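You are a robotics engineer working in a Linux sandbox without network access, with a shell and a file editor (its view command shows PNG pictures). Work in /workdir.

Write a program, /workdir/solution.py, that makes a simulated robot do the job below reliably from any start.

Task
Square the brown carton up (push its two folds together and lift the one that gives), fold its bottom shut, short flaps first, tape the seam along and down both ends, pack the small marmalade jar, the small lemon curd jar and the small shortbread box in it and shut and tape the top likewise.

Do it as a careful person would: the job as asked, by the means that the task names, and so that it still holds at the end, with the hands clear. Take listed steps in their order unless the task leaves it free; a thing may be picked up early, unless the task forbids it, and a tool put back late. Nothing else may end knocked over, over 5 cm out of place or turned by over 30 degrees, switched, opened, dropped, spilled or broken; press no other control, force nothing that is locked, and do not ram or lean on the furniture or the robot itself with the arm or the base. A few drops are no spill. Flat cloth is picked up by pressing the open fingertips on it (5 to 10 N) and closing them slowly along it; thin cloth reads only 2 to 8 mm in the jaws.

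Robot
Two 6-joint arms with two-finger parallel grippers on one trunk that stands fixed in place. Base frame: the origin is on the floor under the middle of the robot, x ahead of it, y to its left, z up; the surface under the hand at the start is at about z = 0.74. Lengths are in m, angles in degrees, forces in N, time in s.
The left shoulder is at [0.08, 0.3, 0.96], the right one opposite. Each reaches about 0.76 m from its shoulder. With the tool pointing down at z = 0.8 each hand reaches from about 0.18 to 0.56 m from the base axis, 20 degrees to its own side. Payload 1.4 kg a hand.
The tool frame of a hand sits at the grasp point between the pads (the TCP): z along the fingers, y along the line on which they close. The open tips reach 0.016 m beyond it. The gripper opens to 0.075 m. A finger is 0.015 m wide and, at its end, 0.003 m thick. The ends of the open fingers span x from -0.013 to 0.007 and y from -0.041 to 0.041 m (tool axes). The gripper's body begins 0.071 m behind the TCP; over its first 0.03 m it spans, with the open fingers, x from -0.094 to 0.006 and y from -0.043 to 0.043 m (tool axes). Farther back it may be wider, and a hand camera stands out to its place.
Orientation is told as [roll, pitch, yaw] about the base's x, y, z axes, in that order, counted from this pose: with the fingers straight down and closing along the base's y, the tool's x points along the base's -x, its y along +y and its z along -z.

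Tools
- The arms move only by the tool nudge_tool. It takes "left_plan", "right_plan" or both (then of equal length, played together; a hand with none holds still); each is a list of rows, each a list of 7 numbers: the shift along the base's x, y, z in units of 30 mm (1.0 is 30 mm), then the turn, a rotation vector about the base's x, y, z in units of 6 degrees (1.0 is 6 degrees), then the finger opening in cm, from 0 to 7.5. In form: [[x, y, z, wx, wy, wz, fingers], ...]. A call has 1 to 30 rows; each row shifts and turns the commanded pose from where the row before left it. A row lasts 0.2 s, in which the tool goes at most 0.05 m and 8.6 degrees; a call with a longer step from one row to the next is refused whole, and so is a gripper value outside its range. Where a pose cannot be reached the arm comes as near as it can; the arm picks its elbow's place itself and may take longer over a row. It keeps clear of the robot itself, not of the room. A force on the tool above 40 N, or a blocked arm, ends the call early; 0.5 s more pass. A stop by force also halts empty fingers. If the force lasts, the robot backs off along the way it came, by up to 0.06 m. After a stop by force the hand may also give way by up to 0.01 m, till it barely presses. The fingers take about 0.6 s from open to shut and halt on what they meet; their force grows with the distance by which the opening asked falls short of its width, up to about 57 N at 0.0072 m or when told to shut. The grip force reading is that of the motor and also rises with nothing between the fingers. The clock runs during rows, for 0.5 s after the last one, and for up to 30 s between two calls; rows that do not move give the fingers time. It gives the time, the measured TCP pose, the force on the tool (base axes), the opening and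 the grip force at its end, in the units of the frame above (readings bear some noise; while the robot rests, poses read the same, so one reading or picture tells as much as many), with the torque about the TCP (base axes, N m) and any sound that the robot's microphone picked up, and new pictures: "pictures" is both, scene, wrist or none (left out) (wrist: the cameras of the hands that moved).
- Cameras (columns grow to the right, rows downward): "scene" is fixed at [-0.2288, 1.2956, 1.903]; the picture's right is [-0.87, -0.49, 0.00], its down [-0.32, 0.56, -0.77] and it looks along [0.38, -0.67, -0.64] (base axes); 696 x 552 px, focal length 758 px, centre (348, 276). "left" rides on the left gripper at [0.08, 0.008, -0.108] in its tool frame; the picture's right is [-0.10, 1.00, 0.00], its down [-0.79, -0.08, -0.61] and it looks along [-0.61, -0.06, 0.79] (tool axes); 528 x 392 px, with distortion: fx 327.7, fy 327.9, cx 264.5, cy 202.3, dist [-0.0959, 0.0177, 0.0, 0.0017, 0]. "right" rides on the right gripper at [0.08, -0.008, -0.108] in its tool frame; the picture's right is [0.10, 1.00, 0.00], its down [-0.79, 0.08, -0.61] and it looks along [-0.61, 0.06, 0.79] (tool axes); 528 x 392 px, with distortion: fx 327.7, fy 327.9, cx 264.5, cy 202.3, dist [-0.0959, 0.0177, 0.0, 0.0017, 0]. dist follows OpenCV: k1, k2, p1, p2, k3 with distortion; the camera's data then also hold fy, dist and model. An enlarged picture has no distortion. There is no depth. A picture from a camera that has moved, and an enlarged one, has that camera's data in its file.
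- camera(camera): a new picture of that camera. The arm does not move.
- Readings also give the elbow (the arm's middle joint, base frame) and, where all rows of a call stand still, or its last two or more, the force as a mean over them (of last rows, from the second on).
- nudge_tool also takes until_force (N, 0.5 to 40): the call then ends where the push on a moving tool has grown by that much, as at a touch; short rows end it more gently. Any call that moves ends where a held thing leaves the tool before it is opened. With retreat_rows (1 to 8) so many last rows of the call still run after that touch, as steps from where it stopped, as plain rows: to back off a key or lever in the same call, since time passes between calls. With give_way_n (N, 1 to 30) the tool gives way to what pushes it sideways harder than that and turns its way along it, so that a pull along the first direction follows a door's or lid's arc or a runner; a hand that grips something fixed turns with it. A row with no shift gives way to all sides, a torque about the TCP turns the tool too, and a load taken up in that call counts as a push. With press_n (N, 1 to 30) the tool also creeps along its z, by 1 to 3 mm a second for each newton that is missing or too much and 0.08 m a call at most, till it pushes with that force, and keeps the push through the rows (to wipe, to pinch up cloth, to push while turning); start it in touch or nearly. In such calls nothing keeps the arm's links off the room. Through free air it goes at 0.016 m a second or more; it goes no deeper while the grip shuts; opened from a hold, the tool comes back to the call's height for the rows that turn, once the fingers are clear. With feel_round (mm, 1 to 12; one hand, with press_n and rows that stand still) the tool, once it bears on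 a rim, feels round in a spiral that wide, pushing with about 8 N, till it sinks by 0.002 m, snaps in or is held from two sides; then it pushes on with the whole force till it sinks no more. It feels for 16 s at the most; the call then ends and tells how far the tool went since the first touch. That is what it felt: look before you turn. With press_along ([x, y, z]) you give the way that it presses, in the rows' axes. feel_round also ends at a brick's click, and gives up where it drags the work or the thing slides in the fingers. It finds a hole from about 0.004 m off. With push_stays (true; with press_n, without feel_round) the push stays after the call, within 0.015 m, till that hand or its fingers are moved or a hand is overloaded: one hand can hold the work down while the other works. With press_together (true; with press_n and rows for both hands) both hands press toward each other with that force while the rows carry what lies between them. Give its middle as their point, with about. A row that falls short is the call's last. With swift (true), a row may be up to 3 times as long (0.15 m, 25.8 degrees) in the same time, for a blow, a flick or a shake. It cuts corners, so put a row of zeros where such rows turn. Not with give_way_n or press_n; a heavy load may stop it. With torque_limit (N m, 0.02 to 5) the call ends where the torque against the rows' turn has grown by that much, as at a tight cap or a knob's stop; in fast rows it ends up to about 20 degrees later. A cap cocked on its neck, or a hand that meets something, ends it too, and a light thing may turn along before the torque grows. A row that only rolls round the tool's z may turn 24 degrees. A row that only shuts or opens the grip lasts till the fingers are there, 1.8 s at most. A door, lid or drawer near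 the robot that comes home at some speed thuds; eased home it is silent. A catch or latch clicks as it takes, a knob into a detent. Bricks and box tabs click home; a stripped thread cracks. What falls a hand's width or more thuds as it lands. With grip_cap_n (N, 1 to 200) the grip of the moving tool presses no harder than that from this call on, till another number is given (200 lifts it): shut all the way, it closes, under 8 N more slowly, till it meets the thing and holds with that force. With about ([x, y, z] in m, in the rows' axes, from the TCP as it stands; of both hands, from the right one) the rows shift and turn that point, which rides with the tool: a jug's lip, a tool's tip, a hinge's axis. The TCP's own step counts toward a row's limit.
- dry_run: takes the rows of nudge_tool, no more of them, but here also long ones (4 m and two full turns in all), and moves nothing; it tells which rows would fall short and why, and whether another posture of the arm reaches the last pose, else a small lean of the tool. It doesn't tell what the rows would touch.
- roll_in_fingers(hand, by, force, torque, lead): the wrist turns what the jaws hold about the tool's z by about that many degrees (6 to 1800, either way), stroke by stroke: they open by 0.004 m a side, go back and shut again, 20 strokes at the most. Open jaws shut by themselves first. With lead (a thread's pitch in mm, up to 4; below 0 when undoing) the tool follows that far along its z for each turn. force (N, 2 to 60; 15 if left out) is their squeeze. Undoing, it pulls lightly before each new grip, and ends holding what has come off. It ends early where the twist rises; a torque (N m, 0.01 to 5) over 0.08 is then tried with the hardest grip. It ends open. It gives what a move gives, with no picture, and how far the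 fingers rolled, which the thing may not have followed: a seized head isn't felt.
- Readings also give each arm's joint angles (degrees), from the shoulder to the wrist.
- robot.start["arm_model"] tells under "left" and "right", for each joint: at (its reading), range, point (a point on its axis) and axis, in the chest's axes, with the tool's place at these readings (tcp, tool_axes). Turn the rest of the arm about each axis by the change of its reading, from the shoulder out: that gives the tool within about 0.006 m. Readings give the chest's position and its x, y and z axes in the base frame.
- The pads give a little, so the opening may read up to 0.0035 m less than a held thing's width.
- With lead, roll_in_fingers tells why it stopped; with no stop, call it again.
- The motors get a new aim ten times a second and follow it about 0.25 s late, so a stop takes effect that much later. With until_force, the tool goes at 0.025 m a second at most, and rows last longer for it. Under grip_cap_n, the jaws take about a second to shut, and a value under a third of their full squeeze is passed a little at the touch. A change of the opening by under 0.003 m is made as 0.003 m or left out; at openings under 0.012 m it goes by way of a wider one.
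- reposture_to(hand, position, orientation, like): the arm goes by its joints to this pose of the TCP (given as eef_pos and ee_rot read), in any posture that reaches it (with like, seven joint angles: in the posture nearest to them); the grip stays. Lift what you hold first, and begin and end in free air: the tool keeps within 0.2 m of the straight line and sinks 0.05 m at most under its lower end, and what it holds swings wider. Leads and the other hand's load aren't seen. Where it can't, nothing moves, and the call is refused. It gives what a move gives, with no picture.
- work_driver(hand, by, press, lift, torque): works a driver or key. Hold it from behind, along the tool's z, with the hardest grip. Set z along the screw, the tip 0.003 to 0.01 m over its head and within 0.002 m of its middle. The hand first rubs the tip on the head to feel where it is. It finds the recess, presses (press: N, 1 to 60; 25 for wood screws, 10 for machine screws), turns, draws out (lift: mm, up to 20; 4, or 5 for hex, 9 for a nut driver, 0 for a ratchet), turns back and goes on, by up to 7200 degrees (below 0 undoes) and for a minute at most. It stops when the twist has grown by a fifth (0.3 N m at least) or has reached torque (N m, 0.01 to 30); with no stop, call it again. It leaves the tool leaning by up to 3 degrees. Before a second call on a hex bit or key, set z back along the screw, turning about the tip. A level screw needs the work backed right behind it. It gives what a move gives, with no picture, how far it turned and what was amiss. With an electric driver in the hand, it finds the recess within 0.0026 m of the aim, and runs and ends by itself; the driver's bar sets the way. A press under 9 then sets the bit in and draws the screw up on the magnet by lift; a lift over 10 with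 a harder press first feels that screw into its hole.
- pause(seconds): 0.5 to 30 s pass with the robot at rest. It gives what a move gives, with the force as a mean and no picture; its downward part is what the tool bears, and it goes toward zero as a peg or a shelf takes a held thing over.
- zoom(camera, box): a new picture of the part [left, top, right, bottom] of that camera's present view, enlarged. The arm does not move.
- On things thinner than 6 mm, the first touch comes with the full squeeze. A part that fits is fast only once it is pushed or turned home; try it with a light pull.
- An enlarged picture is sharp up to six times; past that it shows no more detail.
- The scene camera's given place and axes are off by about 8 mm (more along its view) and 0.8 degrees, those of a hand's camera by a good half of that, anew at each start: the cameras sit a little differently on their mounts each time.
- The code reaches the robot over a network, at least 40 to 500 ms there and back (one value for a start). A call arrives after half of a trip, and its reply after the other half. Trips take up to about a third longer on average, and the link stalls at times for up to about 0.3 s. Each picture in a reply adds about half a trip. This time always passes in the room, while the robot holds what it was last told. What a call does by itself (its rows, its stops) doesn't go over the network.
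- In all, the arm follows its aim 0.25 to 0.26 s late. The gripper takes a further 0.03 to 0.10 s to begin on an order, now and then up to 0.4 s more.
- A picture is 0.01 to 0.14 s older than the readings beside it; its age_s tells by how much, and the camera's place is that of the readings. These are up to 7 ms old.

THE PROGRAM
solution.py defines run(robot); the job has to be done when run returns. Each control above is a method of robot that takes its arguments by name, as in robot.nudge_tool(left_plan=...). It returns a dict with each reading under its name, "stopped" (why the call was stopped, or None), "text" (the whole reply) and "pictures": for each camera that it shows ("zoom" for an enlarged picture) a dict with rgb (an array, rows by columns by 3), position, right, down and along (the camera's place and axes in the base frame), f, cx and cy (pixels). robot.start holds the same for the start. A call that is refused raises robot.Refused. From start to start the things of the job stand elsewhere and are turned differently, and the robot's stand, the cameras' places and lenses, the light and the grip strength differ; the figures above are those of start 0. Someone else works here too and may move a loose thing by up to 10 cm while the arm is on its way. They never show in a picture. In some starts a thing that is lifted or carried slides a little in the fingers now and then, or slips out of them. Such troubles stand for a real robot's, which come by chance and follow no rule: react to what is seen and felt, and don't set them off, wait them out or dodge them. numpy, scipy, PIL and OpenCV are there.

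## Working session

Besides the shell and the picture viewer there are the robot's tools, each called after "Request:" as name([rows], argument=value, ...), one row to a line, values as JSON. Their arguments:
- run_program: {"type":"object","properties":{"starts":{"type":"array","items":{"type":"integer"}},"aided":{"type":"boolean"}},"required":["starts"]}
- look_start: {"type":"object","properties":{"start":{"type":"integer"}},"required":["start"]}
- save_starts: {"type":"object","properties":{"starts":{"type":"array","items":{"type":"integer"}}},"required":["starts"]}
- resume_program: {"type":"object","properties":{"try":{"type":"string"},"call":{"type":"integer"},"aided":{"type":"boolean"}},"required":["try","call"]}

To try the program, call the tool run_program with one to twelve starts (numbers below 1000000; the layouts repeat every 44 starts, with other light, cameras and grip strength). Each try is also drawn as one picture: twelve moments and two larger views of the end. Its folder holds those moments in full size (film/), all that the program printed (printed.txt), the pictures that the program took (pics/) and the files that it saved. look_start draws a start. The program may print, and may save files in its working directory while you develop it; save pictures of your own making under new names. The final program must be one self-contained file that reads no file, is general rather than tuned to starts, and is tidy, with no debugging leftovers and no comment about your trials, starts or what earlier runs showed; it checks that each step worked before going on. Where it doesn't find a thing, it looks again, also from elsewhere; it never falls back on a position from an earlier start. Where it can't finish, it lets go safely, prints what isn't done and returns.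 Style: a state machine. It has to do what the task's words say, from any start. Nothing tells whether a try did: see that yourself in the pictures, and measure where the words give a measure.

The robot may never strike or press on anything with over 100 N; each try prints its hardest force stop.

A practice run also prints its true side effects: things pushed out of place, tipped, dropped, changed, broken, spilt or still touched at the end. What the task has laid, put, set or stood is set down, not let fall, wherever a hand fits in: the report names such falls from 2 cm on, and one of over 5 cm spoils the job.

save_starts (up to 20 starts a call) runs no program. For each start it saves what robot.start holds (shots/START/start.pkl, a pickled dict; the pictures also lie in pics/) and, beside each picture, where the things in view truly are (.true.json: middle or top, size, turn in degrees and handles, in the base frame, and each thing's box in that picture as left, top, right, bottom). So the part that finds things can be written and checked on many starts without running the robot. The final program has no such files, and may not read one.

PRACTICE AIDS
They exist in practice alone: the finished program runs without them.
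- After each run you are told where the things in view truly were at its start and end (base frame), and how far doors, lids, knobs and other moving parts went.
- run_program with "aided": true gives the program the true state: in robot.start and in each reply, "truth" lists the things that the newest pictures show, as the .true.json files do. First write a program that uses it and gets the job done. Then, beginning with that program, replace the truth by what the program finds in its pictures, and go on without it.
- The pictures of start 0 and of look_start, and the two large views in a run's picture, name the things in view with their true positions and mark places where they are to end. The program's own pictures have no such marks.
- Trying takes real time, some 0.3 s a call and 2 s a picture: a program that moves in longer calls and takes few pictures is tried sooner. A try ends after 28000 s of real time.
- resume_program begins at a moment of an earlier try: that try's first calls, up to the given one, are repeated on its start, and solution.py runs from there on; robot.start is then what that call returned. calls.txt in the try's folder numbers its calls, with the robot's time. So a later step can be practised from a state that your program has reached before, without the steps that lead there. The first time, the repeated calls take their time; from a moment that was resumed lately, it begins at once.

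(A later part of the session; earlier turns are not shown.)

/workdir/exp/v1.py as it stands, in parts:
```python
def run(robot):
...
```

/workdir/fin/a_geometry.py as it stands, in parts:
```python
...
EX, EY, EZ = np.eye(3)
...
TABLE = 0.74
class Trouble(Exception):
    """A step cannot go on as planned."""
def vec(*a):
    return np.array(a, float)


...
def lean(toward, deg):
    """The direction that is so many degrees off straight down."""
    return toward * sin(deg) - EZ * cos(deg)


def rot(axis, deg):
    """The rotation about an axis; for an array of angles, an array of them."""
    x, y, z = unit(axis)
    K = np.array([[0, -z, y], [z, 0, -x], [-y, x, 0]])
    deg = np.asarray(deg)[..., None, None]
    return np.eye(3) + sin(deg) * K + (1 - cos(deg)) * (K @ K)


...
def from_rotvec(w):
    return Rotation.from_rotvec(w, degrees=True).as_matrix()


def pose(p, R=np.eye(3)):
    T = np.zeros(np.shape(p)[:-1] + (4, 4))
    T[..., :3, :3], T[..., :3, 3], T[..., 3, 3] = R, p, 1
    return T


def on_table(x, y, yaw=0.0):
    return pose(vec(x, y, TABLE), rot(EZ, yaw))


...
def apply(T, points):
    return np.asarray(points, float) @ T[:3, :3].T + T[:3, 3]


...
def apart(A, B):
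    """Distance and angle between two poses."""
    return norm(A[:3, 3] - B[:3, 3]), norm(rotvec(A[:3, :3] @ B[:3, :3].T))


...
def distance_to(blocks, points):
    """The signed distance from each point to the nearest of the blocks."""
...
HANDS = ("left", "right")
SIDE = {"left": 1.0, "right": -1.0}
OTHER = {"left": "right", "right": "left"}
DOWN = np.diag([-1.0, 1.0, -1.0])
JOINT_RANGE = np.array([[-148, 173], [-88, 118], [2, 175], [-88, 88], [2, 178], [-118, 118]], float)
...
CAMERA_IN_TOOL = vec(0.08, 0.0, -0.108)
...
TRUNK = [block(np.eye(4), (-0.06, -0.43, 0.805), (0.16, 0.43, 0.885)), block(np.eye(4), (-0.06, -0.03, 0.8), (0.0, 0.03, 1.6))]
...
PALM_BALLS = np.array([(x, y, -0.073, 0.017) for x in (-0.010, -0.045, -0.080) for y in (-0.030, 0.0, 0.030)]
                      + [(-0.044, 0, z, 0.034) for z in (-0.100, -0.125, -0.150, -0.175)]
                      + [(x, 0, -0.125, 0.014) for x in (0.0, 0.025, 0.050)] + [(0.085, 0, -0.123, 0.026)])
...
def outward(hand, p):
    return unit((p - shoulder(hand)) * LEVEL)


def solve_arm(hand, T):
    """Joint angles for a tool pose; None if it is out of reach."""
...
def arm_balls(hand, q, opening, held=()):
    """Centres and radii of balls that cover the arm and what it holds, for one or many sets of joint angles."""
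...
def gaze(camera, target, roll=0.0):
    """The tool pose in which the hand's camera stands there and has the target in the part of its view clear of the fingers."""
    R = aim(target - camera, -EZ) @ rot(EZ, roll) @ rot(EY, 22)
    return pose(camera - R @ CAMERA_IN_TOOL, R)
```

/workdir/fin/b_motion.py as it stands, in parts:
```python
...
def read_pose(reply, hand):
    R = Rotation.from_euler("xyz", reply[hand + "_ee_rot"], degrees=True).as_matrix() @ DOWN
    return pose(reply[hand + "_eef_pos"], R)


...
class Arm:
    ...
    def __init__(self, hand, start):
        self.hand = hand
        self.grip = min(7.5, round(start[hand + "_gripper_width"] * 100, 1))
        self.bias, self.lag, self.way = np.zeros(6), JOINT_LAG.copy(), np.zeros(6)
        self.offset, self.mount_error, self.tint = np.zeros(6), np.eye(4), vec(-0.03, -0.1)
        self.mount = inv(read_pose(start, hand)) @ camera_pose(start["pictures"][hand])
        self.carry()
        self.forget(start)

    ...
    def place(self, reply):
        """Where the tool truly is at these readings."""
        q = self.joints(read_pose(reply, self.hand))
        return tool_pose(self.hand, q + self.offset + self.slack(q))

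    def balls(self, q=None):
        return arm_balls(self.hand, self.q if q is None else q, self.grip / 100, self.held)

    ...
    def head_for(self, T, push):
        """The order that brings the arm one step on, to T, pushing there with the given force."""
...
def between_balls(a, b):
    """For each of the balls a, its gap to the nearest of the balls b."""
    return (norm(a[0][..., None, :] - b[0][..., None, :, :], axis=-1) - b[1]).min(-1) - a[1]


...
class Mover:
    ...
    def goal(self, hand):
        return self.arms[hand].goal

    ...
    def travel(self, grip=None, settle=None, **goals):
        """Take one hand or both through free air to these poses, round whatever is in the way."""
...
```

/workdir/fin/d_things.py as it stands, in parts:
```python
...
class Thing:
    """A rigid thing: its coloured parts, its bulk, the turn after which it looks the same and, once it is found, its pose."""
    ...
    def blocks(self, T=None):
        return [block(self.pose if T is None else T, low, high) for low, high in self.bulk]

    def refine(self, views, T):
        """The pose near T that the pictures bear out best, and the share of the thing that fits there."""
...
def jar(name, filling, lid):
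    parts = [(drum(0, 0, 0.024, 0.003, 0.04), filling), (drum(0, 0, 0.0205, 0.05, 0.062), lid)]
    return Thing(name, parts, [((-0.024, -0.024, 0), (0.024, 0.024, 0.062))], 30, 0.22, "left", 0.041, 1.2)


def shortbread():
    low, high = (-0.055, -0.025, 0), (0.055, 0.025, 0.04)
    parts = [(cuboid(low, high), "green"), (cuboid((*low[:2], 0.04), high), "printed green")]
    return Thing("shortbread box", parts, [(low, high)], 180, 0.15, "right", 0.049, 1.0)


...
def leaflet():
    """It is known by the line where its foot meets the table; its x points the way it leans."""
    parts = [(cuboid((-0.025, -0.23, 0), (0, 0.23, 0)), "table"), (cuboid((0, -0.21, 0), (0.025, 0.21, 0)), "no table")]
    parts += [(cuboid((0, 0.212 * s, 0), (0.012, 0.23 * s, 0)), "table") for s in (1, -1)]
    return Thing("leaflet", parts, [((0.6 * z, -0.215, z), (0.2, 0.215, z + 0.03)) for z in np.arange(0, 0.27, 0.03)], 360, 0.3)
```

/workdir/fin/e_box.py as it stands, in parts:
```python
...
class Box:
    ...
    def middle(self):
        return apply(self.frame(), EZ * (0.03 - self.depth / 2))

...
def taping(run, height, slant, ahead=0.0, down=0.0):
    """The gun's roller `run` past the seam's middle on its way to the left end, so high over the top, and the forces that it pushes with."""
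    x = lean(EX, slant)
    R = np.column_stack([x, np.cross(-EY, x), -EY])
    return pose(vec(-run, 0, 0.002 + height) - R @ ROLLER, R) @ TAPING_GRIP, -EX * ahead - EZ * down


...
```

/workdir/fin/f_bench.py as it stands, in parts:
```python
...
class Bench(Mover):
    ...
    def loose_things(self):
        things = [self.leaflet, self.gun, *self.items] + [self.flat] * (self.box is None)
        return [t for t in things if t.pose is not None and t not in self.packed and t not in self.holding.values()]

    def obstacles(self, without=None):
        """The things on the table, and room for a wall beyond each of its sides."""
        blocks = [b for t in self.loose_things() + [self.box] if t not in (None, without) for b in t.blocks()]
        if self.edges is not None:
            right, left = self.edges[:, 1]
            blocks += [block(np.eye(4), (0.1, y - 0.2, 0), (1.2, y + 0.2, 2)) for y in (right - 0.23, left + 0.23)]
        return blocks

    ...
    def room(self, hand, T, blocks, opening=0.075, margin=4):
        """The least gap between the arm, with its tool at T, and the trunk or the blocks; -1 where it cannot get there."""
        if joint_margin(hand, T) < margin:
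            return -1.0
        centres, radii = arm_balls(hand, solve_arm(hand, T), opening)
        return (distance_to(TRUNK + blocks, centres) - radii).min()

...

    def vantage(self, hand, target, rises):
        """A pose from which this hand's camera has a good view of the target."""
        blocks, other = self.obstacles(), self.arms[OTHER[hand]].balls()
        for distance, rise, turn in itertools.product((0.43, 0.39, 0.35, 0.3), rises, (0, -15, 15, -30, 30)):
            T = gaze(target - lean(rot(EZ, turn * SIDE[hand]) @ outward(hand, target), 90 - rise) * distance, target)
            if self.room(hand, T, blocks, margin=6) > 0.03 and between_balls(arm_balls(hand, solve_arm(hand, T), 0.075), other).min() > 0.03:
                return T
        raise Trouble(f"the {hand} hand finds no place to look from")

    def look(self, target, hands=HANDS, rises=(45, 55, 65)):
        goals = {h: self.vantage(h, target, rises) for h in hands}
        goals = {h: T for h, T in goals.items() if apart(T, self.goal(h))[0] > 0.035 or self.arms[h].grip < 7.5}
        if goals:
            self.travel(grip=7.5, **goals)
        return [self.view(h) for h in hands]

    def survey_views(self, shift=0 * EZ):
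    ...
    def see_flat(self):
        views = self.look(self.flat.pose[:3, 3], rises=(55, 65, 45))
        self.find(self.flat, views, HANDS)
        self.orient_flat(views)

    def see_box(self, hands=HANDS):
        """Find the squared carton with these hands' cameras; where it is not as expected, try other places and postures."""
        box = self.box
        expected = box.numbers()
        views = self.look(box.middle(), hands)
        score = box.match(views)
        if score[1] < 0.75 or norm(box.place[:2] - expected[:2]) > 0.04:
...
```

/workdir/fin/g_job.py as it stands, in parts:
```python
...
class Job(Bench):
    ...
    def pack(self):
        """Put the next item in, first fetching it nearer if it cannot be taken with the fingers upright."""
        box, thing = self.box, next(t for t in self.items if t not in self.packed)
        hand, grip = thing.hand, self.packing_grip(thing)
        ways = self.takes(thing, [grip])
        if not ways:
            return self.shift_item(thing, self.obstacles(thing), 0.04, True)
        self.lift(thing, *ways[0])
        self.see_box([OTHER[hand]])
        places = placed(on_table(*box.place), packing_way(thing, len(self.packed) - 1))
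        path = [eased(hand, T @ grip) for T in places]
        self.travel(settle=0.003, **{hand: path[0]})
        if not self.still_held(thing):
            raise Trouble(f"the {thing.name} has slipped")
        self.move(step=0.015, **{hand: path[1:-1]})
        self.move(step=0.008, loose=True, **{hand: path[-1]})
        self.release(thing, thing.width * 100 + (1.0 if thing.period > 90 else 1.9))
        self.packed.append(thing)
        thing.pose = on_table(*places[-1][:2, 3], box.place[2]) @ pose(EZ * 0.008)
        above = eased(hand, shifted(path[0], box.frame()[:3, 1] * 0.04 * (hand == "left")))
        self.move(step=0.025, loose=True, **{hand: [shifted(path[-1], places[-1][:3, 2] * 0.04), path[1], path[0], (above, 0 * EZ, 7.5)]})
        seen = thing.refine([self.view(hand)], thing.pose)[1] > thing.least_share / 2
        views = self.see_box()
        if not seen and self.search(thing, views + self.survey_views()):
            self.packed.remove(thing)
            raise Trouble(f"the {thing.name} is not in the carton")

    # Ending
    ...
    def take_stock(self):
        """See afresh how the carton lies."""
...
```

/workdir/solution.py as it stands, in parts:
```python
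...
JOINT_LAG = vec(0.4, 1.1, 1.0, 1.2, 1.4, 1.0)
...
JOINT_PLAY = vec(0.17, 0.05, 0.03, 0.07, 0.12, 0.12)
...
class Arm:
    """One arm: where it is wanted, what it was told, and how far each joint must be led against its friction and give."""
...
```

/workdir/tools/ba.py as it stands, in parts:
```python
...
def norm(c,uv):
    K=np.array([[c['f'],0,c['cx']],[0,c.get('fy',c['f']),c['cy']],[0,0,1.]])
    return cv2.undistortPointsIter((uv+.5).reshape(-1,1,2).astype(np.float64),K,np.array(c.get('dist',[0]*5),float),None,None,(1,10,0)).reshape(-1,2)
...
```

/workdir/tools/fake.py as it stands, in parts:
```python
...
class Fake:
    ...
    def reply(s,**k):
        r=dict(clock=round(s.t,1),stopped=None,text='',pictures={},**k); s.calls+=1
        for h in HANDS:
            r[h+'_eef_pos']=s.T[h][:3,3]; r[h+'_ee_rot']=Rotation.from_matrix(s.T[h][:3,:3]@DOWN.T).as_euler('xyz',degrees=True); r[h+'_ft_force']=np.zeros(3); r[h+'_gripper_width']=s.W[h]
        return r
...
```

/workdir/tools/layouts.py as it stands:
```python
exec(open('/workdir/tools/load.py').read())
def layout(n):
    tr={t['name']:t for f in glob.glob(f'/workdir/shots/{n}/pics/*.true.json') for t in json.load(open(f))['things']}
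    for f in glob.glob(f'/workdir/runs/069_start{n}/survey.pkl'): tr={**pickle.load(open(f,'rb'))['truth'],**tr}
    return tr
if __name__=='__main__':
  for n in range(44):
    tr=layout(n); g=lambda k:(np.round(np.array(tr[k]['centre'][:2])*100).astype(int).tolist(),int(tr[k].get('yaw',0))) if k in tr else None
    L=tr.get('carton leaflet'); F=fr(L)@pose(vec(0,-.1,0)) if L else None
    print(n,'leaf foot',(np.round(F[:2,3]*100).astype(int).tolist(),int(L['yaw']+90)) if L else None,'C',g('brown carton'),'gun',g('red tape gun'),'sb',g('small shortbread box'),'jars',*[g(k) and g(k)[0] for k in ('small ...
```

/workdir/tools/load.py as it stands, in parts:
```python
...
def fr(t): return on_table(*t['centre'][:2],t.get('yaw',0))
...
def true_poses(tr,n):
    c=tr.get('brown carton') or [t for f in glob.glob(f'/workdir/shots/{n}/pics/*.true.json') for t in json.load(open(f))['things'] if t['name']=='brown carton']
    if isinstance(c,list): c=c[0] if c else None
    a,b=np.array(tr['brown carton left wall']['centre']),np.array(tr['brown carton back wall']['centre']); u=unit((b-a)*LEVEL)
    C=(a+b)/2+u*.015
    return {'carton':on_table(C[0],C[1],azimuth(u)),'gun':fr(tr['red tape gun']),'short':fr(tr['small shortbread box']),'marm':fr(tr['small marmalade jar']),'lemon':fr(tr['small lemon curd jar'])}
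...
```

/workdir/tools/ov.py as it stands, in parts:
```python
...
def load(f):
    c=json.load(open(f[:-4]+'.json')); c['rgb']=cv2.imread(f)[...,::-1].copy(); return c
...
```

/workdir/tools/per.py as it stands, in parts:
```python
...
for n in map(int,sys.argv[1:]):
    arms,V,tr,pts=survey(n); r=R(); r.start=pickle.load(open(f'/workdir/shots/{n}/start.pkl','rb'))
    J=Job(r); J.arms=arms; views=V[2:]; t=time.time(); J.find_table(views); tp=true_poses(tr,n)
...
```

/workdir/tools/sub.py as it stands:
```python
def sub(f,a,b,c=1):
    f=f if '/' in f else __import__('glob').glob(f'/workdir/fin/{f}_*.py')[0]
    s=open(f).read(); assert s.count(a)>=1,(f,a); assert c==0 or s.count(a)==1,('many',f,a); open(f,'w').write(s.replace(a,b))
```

```bash
cd /workdir; sed -i 's/30, 0.22, "left"/30, 0.1, "left"/; s/180, 0.15, "right"/180, 0.1, "right"/' fin/d_things.py
cat > tools/fj.py <<'E'
"""offline check of the whole job on an ideal robot with stubbed perception: python3 tools/fj.py START.. [-v]"""
exec(open('/workdir/tools/layouts.py').read().split("if __name__")[0])
import traceback
VERB='-v' in sys.argv
class Fake:
    class Refused(Exception): pass
    def __init__(s,n):
        s.n=n; s.start=pickle.load(open(f'/workdir/shots/{n}/start.pkl','rb')); s.T={h:read_pose(s.start,h) for h in HANDS}; s.W={h:.075 for h in HANDS}; s.t=0.; s.calls=0; s.pics=0
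    def reply(s,**k):
        r=dict(clock=round(s.t,1),stopped=None,text='',pictures={},**k); s.calls+=1
        for h in HANDS:
            r[h+'_eef_pos']=s.T[h][:3,3]; r[h+'_ee_rot']=Rotation.from_matrix(s.T[h][:3,:3]@DOWN.T).as_euler('xyz',degrees=True); r[h+'_ft_force']=np.zeros(3); r[h+'_gripper_width']=s.W[h]
        return r
    def nudge_tool(s,left_plan=None,right_plan=None,**k):
        P={h:p for h,p in (('left',left_plan),('right',right_plan)) if p}
        for i in range(len(next(iter(P.values())))):
            for h,p in P.items():
                r=np.array(p[i]); s.T[h]=pose(s.T[h][:3,3]+r[:3]*.03,from_rotvec(r[3:6]*6)@s.T[h][:3,:3]); s.W[h]=r[6]/100
                assert norm(r[:3])*.03<=.05 and norm(r[3:6])*6<=8.6 and 0<=r[6]<=7.5,r
            s.t+=.2
        s.t+=.8
        return s.reply()
JOINT_LAG*=0; JOINT_PLAY*=0
Thing.refine=lambda s,v,T:(T,1.)
Box.match=lambda s,v:(1,1)
def agreement(*a): return (2,1)
class FJ(Job):
    def at(s,h): return s.arms[h].goal
    def view(s,h): s.robot.t+=.4; s.robot.pics+=1
    def survey(s):
        s.survey_views(); tr=layout(s.robot.n)
        if 'red tape gun' not in tr: tr['red tape gun']=dict(centre=[.45,tr['small shortbread box']['centre'][1]-.18],yaw=5)
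        tp=true_poses(tr,s.robot.n)
        s.flat.pose,s.gun.pose=tp['carton'],tp['gun']
        for t,k in zip(s.items,('short','lemon','marm')): t.pose=tp[k]
        far=max(tp['carton'][0,3]+.2,*[t.pose[0,3]+.08 for t in s.items if abs(t.pose[1,3])<.3],.56)
        s.leaflet.pose=fr(tr['carton leaflet'])@pose(vec(0,-.1,0),rot(EZ,90)) if 'carton leaflet' in tr else on_table(far,.03)
        near=s.leaflet.pose[0,3]-.46; r=tp['gun'][1,3]-.22; s.edges=np.array([[near,r],[near+.69,r+1.28]])
        s.plan_work()
    def search(s,*a): return True
    def orient_flat(s,v): pass
    def see_box(s,hands=HANDS):
        v=s.look(s.box.middle(),hands)
        if s.box.lying: s.box.skew=min(s.box.skew,10)
        return v
    def fingers(s,h,o,f=200):
        super().fingers(h,o,f)
        fr_=sys._getframe(1)
        return fr_.f_locals['thing'].width if fr_.f_code.co_name=='lift' else .0025
    def still_held(s,t): return True
    def tape_seen(s,v): return True
    def in_carton(s,*a): return True
    def move(s,*a,**k):
        s.heard+='snap'; who=sys._getframe(1); who=f'{who.f_code.co_name}:{who.f_lineno}'
        log_=[]
        for h in HANDS:
            if h in k:
                arm=s.arms[h]
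                def hf(T,f,arm=arm,h=h):
                    o=Arm.head_for(arm,T,f); log_.append((h,arm.q,arm.grip,o)); return o
                arm.head_for=hf
        q0={h:s.arms[h].q for h in HANDS}
        super().move(*a,**k)
        Q={h:np.array([q for g,q,_,_ in log_ if g==h] or [q0[h]]) for h in HANDS}
        B={h:s.arms[h].balls(Q[h]) for h in HANDS}
        for h in HANDS:
            if h in k:
                c,r=B[h]; m=min((Q[h]-JOINT_RANGE[:,0]).min(),(JOINT_RANGE[:,1]-Q[h]).min(),Q[h][:,2].min()-20)
                if m<2: s.warn(f'{h} joint margin {m:.0f}',who)
                for name,bl in [('trunk',TRUNK),('leaflet',s.leaflet.blocks() if s.leaflet.pose is not None else []),('wall',s.obstacles()[-2:] if s.edges is not None else [])]+[(t.name,t.blocks()) for t in [s.gun,*s.items] if t in s.loose_things() and s.target is not t]:
                    d=(distance_to(bl,c)-r).min()
                    if d<.003: s.warn(f'{h} {name} {d*1000:.0f}',who)
                d=(c[...,2]-r-TABLE)[:,30:30+len(PALM_BALLS)].min()
                if d<0: s.warn(f'{h} table {d*1000:.0f}',who)
        d=between_balls(B['left'],B['right']).min()
        if d<.004: s.warn(f'arms {d*1000:.0f}',who)
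    target=None
    def lift(s,t,*a): s.target=t; super().lift(t,*a)
    def warn(s,m,who): s.notes.append(f'{m}@{who}')
    def next_state(s):
        st=super().next_state(); s.target=None
        if getattr(s,'cur',None):
            line=f'{s.cur} {s.robot.t-s.t0:.0f}s'+(f' cpu{time.time()-s.c0:.0f}' if time.time()-s.c0>4 else '')
            s.seq.append(line)
            if VERB or s.notes: print('  ',line,s.box and s.box.place.round(2),*dict.fromkeys(s.notes),flush=True)
        else: s.seq=[]
        s.cur=st and st.__name__; s.t0=s.robot.t; s.c0=time.time(); s.notes=[]
        return st
    def let_go(s):
        if sys.exc_info()[0]: print('     at',[f'{f.name}:{f.lineno}' for f in traceback.extract_tb(sys.exc_info()[2])][1:5]); 
        if sum(s.setbacks.values())>2: raise SystemError
        super().let_go()
if __name__=='__main__':
  for n in [int(a) for a in sys.argv[1:] if a.isdigit()]:
    R=Fake(n); t=time.time(); J=FJ(R); print('== start',n)
    try: J.run()
    except SystemError: pass
    except Exception: traceback.print_exc(file=sys.stdout)
    print(n,'spot',J.spot and round(J.spot,2),'t',round(R.t),'calls',R.calls,'pics',R.pics,'cpu',round(time.time()-t),' '.join(f'{k}×{len(list(g))}' for k,g in itertools.groupby(x.split()[0] for x in J.seq)) if '-s' in sys.argv else '',flush=True)
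E
cat > tools/ln.sh <<'E'
#!/bin/bash
# show lines of the concatenated source
cat /workdir/fin/[a-z]_*.py > /tmp/all.py; for n in "$@"; do echo "$n: $(sed -n ${n}p /tmp/all.py)"; done
E
chmod +x tools/ln.sh
python3 - <<'E'
exec(open('/workdir/tools/sub.py').read())
sub('g','''        self.orient_flat(views)
        foot = apply(self.leaflet.pose, [(0, y, 0) for y in np.linspace(-0.21, 0.21, 22)])
        self.spot = (foot[:, 0] + 1.5 * np.maximum(np.abs(foot[:, 1] + 0.02) - 0.12, 0)).min()
        self.choose_gun_rest()

    def choose_gun_rest(self):
        """A place beside the work where the gun can wait, ready to be taken for taping."""
''','''        self.orient_flat(views)
        self.plan_work()

    def plan_work(self):
        """See how far ahead the table is free, and choose a place beside the work where the gun can wait, ready for taping."""
        foot = apply(self.leaflet.pose, [(0, y, 0) for y in np.linspace(-0.21, 0.21, 22)])
        self.spot = (foot[:, 0] + 1.5 * np.maximum(np.abs(foot[:, 1] + 0.02) - 0.12, 0)).min()
''')
sub('g','''        seen = thing.refine([self.view(hand)], thing.pose)[1] > thing.least_share / 2
        views = self.see_box()
        if not seen and self.search(thing, views + self.survey_views()):
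            self.packed.remove(thing)
            raise Trouble(f"the {thing.name} is not in the carton")
''','''        if not self.in_carton(thing):
            self.packed.remove(thing)
            raise Trouble(f"the {thing.name} is not in the carton")

    def in_carton(self, thing):
        """Whether the thing is seen inside the carton or else, at least, nowhere on the table."""
        seen = thing.refine([self.view(thing.hand)], thing.pose)[1] > thing.least_share
        views = self.see_box()
        return seen or not self.search(thing, views + self.survey_views())
''')
E
timeout 500 python3 tools/fj.py 1 -v
```

```text
== start 1
   survey 35s None
   park_item 13s None
   park_item 15s None
   park_item 14s None
   stage_gun 15s None
   drag_flat 24s None arms -6@travel:537 arms -5@travel:537
square_up: the carton is still flat
     at ['square_up:1456', 'take_stock:1767']
   square_up 46s None arms 3@travel:537
square_up: the carton is still flat
     at ['square_up:1456', 'take_stock:1767']
   square_up 50s None arms -5@travel:537
square_up: the carton is still flat
     at ['square_up:1456', 'take_stock:1767']
1 spot 0.67 t 257 calls 112 pics 40 cpu 7 
```

```bash
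cd /workdir; python3 - <<'E'
exec(open('/workdir/tools/sub.py').read())
sub('tools/fj.py','''        d=between_balls(B['left'],B['right']).min()
        if d<.004: s.warn(f'arms {d*1000:.0f}',who)''','''        d=between_balls(B['left'],B['right'])
        if d.min()<.004: s.warn(f'arms {d.min()*1000:.0f} row{d.min(1).argmin()}/{len(d)} ball{d.min(0).argmin()}',who)''')
sub('tools/fj.py',"who=sys._getframe(1); who=","who=sys._getframe(1); who=who.f_back if who.f_code.co_name in('travel','move','roll') else who; who=")
sub('tools/fj.py',"    def tape_seen","    def take_stock(s):\n        s.unsure=False; s.see_box()\n    def tape_seen")
E
timeout 500 python3 tools/fj.py 1 -v
```

```text
== start 1
   survey 35s None
   park_item 13s None
   park_item 15s None
   park_item 14s None
   stage_gun 15s None
   drag_flat 24s None arms -6 row12/13 ball27@look:1061 arms -5 row6/7 ball46@look:1061
   square_up 41s [  0.37   0.06 -90.  ] arms 3 row0/4 ball27@look:1061
   stand_up 16s [  0.37   0.   -85.  ] right trunk 3@stand_up:1465
   fold_left 21s [  0.37  -0.01 -85.  ]
   crease_left 14s [  0.37  -0.01 -85.  ]
   fold_right 23s [  0.38  -0.05 -70.  ]
   fold_long 26s [  0.38  -0.05 -70.  ]
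   tape 61s [  0.38  -0.05 110.  ] arms -9 row8/9 ball46@tape:1645 arms -9 row0/10 ball46@tape:1647
   steer 13s [  0.34   0.   182.  ]
   steer 14s [  0.34   0.   272.  ]
   steer 13s [  0.38  -0.05 290.  ]
   tape 63s [  0.38  -0.05 290.  ] arms -10 row8/9 ball46@tape:1645 arms -10 row0/10 ball46@tape:1647
   steer 13s [  0.38   0.   270.  ]
   roll_over 14s [  0.4   0.  270. ]
   stand_up 22s [  0.37   0.   -85.  ]
   pack 16s [  0.37   0.   -85.  ]
   pack 21s [  0.37   0.   -85.  ]
   pack 26s [  0.37   0.   -85.  ]
   pack 22s [  0.37   0.   -85.  ]
   fold_left 25s [  0.37   0.   -85.  ] arms -13 row2/3 ball15@hold_back_flap:1499 arms -7 row0/2 ball16@hold_back_flap:1502
   crease_left 14s [  0.37   0.   -85.  ]
   fold_right 23s [  0.38  -0.05 -70.  ]
   fold_long 26s [  0.38  -0.05 -70.  ]
   tape 59s [  0.38  -0.05 110.  ] arms -9 row8/9 ball46@tape:1645 arms -9 row0/10 ball46@tape:1647
   steer 14s [  0.37   0.   182.  ]
   steer 14s [  0.37   0.   272.  ]
   steer 13s [  0.38  -0.05 290.  ]
   tape 64s [  0.38  -0.05 290.  ] arms -10 row8/9 ball46@tape:1645 arms -10 row0/10 ball46@tape:1647
   return_gun 17s [  0.38  -0.05 290.  ]
   return_gun 21s [  0.38  -0.05 290.  ]
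Done.
1 spot 0.67 t 846 calls 361 pics 90 cpu 17 
```

```bash
cd /workdir; python3 - <<'E'
exec(open('/workdir/tools/sub.py').read())
sub('f','''    def vantage(self, hand, target, rises):
        """A pose from which this hand's camera has a good view of the target."""
        blocks, other = self.obstacles(), self.arms[OTHER[hand]].balls()
        for distance, rise, turn in itertools.product((0.43, 0.39, 0.35, 0.3), rises, (0, -15, 15, -30, 30)):
            T = gaze(target - lean(rot(EZ, turn * SIDE[hand]) @ outward(hand, target), 90 - rise) * distance, target)
            if self.room(hand, T, blocks, margin=6) > 0.03 and between_balls(arm_balls(hand, solve_arm(hand, T), 0.075), other).min() > 0.03:
                return T
        raise Trouble(f"the {hand} hand finds no place to look from")

    def look(self, target, hands=HANDS, rises=(45, 55, 65)):
        goals = {h: self.vantage(h, target, rises) for h in hands}
        goals = {h: T for h, T in goals.items() if apart(T, self.goal(h))[0] > 0.035 or self.arms[h].grip < 7.5}
        if goals:
            self.travel(grip=7.5, **goals)
        return [self.view(h) for h in hands]
''','''    def vantage(self, hand, target, rises, other):
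        """A pose from which this hand's camera has a good view of the target, clear of the other arm's balls."""
        blocks = self.obstacles()
        for distance, rise, turn in itertools.product((0.43, 0.39, 0.35, 0.3), rises, (0, -15, 15, -30, 30, -45)):
            T = gaze(target - lean(rot(EZ, turn * SIDE[hand]) @ outward(hand, target), 90 - rise) * distance, target)
            if self.room(hand, T, blocks, margin=6) > 0.03:
                balls = arm_balls(hand, solve_arm(hand, T), 0.075)
                if other is None or between_balls(balls, other).min() > 0.04:
                    return T, balls
        raise Trouble(f"the {hand} hand finds no place to look from")

    def look(self, target, hands=HANDS, rises=(45, 55, 65)):
        goals, other = {}, self.arms[OTHER[hands[0]]].balls() if len(hands) == 1 else None
        for hand in sorted(hands, key=lambda h: target[1] * -SIDE[h]):
            goals[hand], other = self.vantage(hand, target, rises, other)
        if any(apart(T, self.goal(h))[0] > 0.02 or self.arms[h].grip < 7.5 for h, T in goals.items()):
            self.travel(grip=7.5, **goals)
        return [self.view(h) for h in hands]
''')
E
cat > /tmp/v.py <<'E'
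exec(open('/workdir/tools/fj.py').read().split("if __name__=='__main__':\n  for n in [int")[0])
J=FJ(Fake(1)); J.notes=[]; J.survey()
for t,r in (((.37,0,.85),(45,55,65)),((.385,-.05,.85),(45,55,65)),((.37,0,.82),(45,55,65)),((.41,0,.74),(55,65,45)),((.37,0,.85),(62,70,55))):
    for h in HANDS:
        T,b=J.vantage(h,vec(*t),r,None); C=apply(T,CAMERA_IN_TOOL); d=C-t
        print(t,h,'cam',C,'dist',norm(d).round(2),'rise',np.degrees(np.arcsin(d[2]/norm(d))).round(),'tcp',T[:3,3],solve_arm(h,T).round(),'ymin',(b[0][:,1]*SIDE[h]-b[1]).min().round(3))
E
python3 /tmp/v.py; timeout 500 python3 tools/fj.py 1
```

```text
(0.37, 0, 0.85) left cam [0.152 0.211 1.154] dist 0.43 rise 45.0 tcp [0.235 0.131 1.086] [ 44. -13.  92.  78.  90.   0.] ymin 0.043
(0.37, 0, 0.85) right cam [ 0.152 -0.211  1.154] dist 0.43 rise 45.0 tcp [ 0.235 -0.131  1.086] [ 44. -13.  92.  78.  90.   0.] ymin 0.043
(0.385, -0.05, 0.85) left cam [0.178 0.173 1.154] dist 0.43 rise 45.0 tcp [0.257 0.088 1.086] [47. -3. 84. 77. 90. -0.] ymin 0.0
(0.385, -0.05, 0.85) right cam [ 0.144 -0.235  1.154] dist 0.43 rise 45.0 tcp [ 0.236 -0.165  1.086] [ 38. -17.  94.  80.  90.  -0.] ymin 0.078
(0.37, 0, 0.82) left cam [0.152 0.211 1.124] dist 0.43 rise 45.0 tcp [0.235 0.131 1.056] [ 44. -15. 101.  72.  90.   0.] ymin 0.043
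(0.37, 0, 0.82) right cam [ 0.152 -0.211  1.124] dist 0.43 rise 45.0 tcp [ 0.235 -0.131  1.056] [ 44. -15. 101.  72.  90.   0.] ymin 0.043
(0.41, 0, 0.74) left cam [0.223 0.161 1.092] dist 0.43 rise 55.0 tcp [0.3   0.094 1.005] [41.  8. 90. 69. 90. -0.] ymin -0.002
(0.41, 0, 0.74) right cam [ 0.223 -0.161  1.092] dist 0.43 rise 55.0 tcp [ 0.3   -0.094  1.005] [41.  8. 90. 69. 90. -0.] ymin -0.002
(0.37, 0, 0.85) left cam [0.226 0.14  1.137] dist 0.35 rise 55.0 tcp [0.299 0.069 1.049] [44. 13. 73. 81. 90. -0.] ymin -0.031
(0.37, 0, 0.85) right cam [ 0.226 -0.14   1.137] dist 0.35 rise 55.0 tcp [ 0.299 -0.069  1.049] [44. 13. 73. 81. 90. -0.] ymin -0.031
== start 1
   stand_up 16s [  0.37   0.   -85.  ] right trunk 3@stand_up:1468
   tape 61s [  0.38  -0.05 110.  ] arms -9 row8/9 ball46@tape:1648 arms -9 row0/10 ball46@tape:1650
   tape 63s [  0.38  -0.05 290.  ] arms -10 row8/9 ball46@tape:1648 arms -10 row0/10 ball46@tape:1650
   fold_left 25s [  0.37   0.   -85.  ] arms -13 row2/3 ball15@hold_back_flap:1502 arms -7 row0/2 ball16@hold_back_flap:1505
   tape 59s [  0.38  -0.05 110.  ] arms -9 row8/9 ball46@tape:1648 arms -9 row0/10 ball46@tape:1650
   tape 64s [  0.38  -0.05 290.  ] arms -10 row8/9 ball46@tape:1648 arms -10 row0/10 ball46@tape:1650
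Done.
1 spot 0.67 t 839 calls 358 pics 90 cpu 15 
```

```bash
cd /workdir; python3 - <<'E'
exec(open('/workdir/tools/sub.py').read())
sub('tools/fj.py',"    def in_carton(s,*a): return True\n","")
sub('tools/fj.py',"if d.min()<.004: s.warn","if d.min()<(-.011 if 'tape' in who else .002): s.warn")
sub('tools/fj.py',"if d<.003: s.warn","if d<.0: s.warn")
E
python3 tools/fj.py 0 2 3 4 5 6 7 8 9 10 11 > /tmp/a.txt 2>&1 & python3 tools/fj.py 14 15 22 27 30 34 36 40 42 43 > /tmp/b.txt 2>&1; wait; cat /tmp/a.txt /tmp/b.txt | cut -c1-330
```

```text
== start 0
park_item: there is no way to move the shortbread box
     at ['park_item:1369', 'shift_item:1362', 'shift:1218']
park_item: there is no way to move the shortbread box
     at ['park_item:1369', 'shift_item:1362', 'shift:1218']
park_item: there is no way to move the shortbread box
     at ['park_item:1369', 'shift_item:1362', 'shift:1218']
0 spot 0.63 t 42 calls 14 pics 20 cpu 1 
== start 2
park_item: there is no way to move the shortbread box
     at ['park_item:1369', 'shift_item:1362', 'shift:1218']
park_item: there is no way to move the shortbread box
     at ['park_item:1369', 'shift_item:1362', 'shift:1218']
park_item: there is no way to move the shortbread box
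     at ['park_item:1369', 'shift_item:1362', 'shift:1218']
2 spot 0.56 t 42 calls 14 pics 20 cpu 1 
== start 3
park_item: there is no way to move the shortbread box
     at ['park_item:1369', 'shift_item:1362', 'shift:1218']
park_item: there is no way to move the shortbread box
     at ['park_item:1369', 'shift_item:1362', 'shift:1218']
park_item: there is no way to move the shortbread box
     at ['park_item:1369', 'shift_item:1362', 'shift:1218']
3 spot 0.63 t 42 calls 14 pics 20 cpu 1 
== start 4
park_item: there is no way to move the shortbread box
     at ['park_item:1369', 'shift_item:1362', 'shift:1218']
park_item: there is no way to move the shortbread box
     at ['park_item:1369', 'shift_item:1362', 'shift:1218']
park_item: there is no way to move the shortbread box
     at ['park_item:1369', 'shift_item:1362', 'shift:1218']
4 spot 0.67 t 42 calls 14 pics 20 cpu 2 
== start 5
Done.
5 spot 0.68 t 816 calls 341 pics 97 cpu 14 
== start 6
Done.
6 spot 0.62 t 862 calls 368 pics 100 cpu 15 
== start 7
Done.
7 spot 0.63 t 845 calls 358 pics 99 cpu 15 
== start 8
Done.
8 spot 0.66 t 860 calls 368 pics 100 cpu 15 
== start 9
Done.
9 spot 0.64 t 849 calls 359 pics 99 cpu 17 
== start 10
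Done.
10 spot 0.7 t 852 calls 359 pics 99 cpu 16 
== start 11
Done.
11 spot 0.68 t 856 calls 367 pics 100 cpu 16 
== start 14
   stand_up 17s [  0.34   0.   -85.  ] right trunk -28@stand_up:1468 right trunk -26@stand_up:1469
   tape 59s [  0.33  -0.05 110.  ] arms -15 row8/9 ball46@tape:1648 arms -15 row0/10 ball46@tape:1650
   tape 63s [  0.33  -0.05 290.  ] arms -17 row8/9 ball46@tape:1648 arms -17 row0/10 ball46@tape:1650
   roll_over 14s [  0.34   0.   270.  ] left trunk -30@roll_over:1707 right trunk -30@roll_over:1707 left trunk -30@roll_over:1708 right trunk -30@roll_over:1708 left trunk -17@roll_over:1709 right trunk -17@roll_over:1709
   stand_up 21s [  0.34   0.   -85.  ] right trunk -11@stand_up:1468 right trunk -7@stand_up:1469
   fold_right 23s [  0.33  -0.05 -70.  ] left joint margin 0@fold_right:1575
   fold_long 26s [  0.33  -0.05 -70.  ] left joint margin 0@fold_long:1592
   tape 59s [  0.33  -0.05 110.  ] arms -15 row8/9 ball46@tape:1648 arms -15 row0/10 ball46@tape:1650 right trunk -13@tape:1653 right trunk -7@tape:1657
   steer 13s [  0.31   0.   182.  ] left trunk -28@steer:1693 left trunk -40@steer:1694
   steer 14s [  0.31   0.   272.  ] right trunk -7@steer:1690 right trunk -30@steer:1691 right trunk -24@steer:1692 left trunk -12@steer:1694
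   tape 64s [  0.33  -0.05 290.  ] arms -17 row8/9 ball46@tape:1648 arms -17 row0/10 ball46@tape:1650 right trunk -13@tape:1653 right trunk -7@tape:1657
Done.
14 spot 0.45 t 866 calls 368 pics 100 cpu 15 
== start 15
Done.
15 spot 0.57 t 844 calls 359 pics 99 cpu 14 
== start 22
   stand_up 17s [  0.35   0.   -85.  ] right trunk -27@stand_up:1468 right trunk -26@stand_up:1469
   tape 59s [  0.34  -0.05 110.  ] arms -15 row8/9 ball46@tape:1648 arms -15 row0/10 ball46@tape:1650
   tape 63s [  0.34  -0.05 290.  ] arms -16 row8/9 ball46@tape:1648 arms -16 row0/10 ball46@tape:1650
   roll_over 14s [  0.34   0.   270.  ] left trunk -30@roll_over:1707 right trunk -30@roll_over:1707 left trunk -30@roll_over:1708 right trunk -30@roll_over:1708 left trunk -16@roll_over:1709 right trunk -16@roll_over:1709
   stand_up 21s [  0.35   0.   -85.  ] right trunk -9@stand_up:1468 right trunk -1@stand_up:1469
   fold_right 23s [  0.34  -0.05 -70.  ] left joint margin 1@fold_right:1575
   fold_long 26s [  0.34  -0.05 -70.  ] left joint margin 1@fold_long:1592
   tape 60s [  0.34  -0.05 110.  ] arms -15 row8/9 ball46@tape:1648 arms -15 row0/10 ball46@tape:1650 right trunk -13@tape:1653 right trunk -6@tape:1657
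   steer 13s [  0.32   0.   182.  ] left trunk -20@steer:1693 left trunk -33@steer:1694
   steer 14s [  0.32   0.   272.  ] right trunk -7@steer:1690 right trunk -23@steer:1691 right trunk -16@steer:1692 left trunk -5@steer:1694
   tape 64s [  0.34  -0.05 290.  ] arms -16 row8/9 ball46@tape:1648 arms -16 row0/10 ball46@tape:1650 right trunk -13@tape:1653 right trunk -6@tape:1657
Done.
22 spot 0.46 t 854 calls 360 pics 99 cpu 14 
== start 27
tape: there is no way to move the tape gun
     at ['tape:1623', 'stage_gun:1386', 'lay_gun_across:1379', 'shift:1218']
tape: there is no way to move the tape gun
     at ['tape:1623', 'stage_gun:1386', 'lay_gun_across:1379', 'shift:1218']
tape: there is no way to move the tape gun
     at ['tape:1623', 'stage_gun:1386', 'lay_gun_across:1379', 'shift:1218']
27 spot 0.59 t 354 calls 148 pics 52 cpu 11 
== start 30
   square_up 38s [  0.37   0.06 -90.  ] right tape gun -0@square_up:1437 right tape gun -0@square_up:1439
Done.
30 spot 0.61 t 827 calls 350 pics 98 cpu 15 
== start 34
   park_item 19s None arms -16 row18/19 ball27@lift:1171 arms -12 row0/5 ball27@lift:1179 arms -6 row1/2 ball27@lift:1187 arms 1 row0/20 ball27@set_down:1202
   stand_up 16s [  0.37   0.   -85.  ] right trunk -13@stand_up:1468 right trunk -6@stand_up:1469
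Done.
34 spot 0.52 t 854 calls 359 pics 99 cpu 15 
== start 36
park_item: there is no way to move the shortbread box
     at ['park_item:1369', 'shift_item:1362', 'shift:1218']
park_item: there is no way to move the shortbread box
     at ['park_item:1369', 'shift_item:1362', 'shift:1218']
park_item: there is no way to move the shortbread box
     at ['park_item:1369', 'shift_item:1362', 'shift:1218']
36 spot 0.43 t 67 calls 32 pics 22 cpu 3 
== start 40
park_item: there is no way to move the shortbread box
     at ['park_item:1369', 'shift_item:1362', 'shift:1218']
park_item: there is no way to move the shortbread box
     at ['park_item:1369', 'shift_item:1362', 'shift:1218']
park_item: there is no way to move the shortbread box
     at ['park_item:1369', 'shift_item:1362', 'shift:1218']
40 spot 0.57 t 42 calls 14 pics 20 cpu 2 
== start 42
   stand_up 16s [  0.37   0.   -85.  ] right trunk -12@stand_up:1468 right trunk -6@stand_up:1469
Done.
42 spot 0.52 t 851 calls 356 pics 102 cpu 16 
== start 43
   stand_up 16s [  0.37   0.   -85.  ] right trunk -10@stand_up:1468 right trunk -6@stand_up:1469
Done.
43 spot 0.52 t 832 calls 350 pics 98 cpu 15 
```

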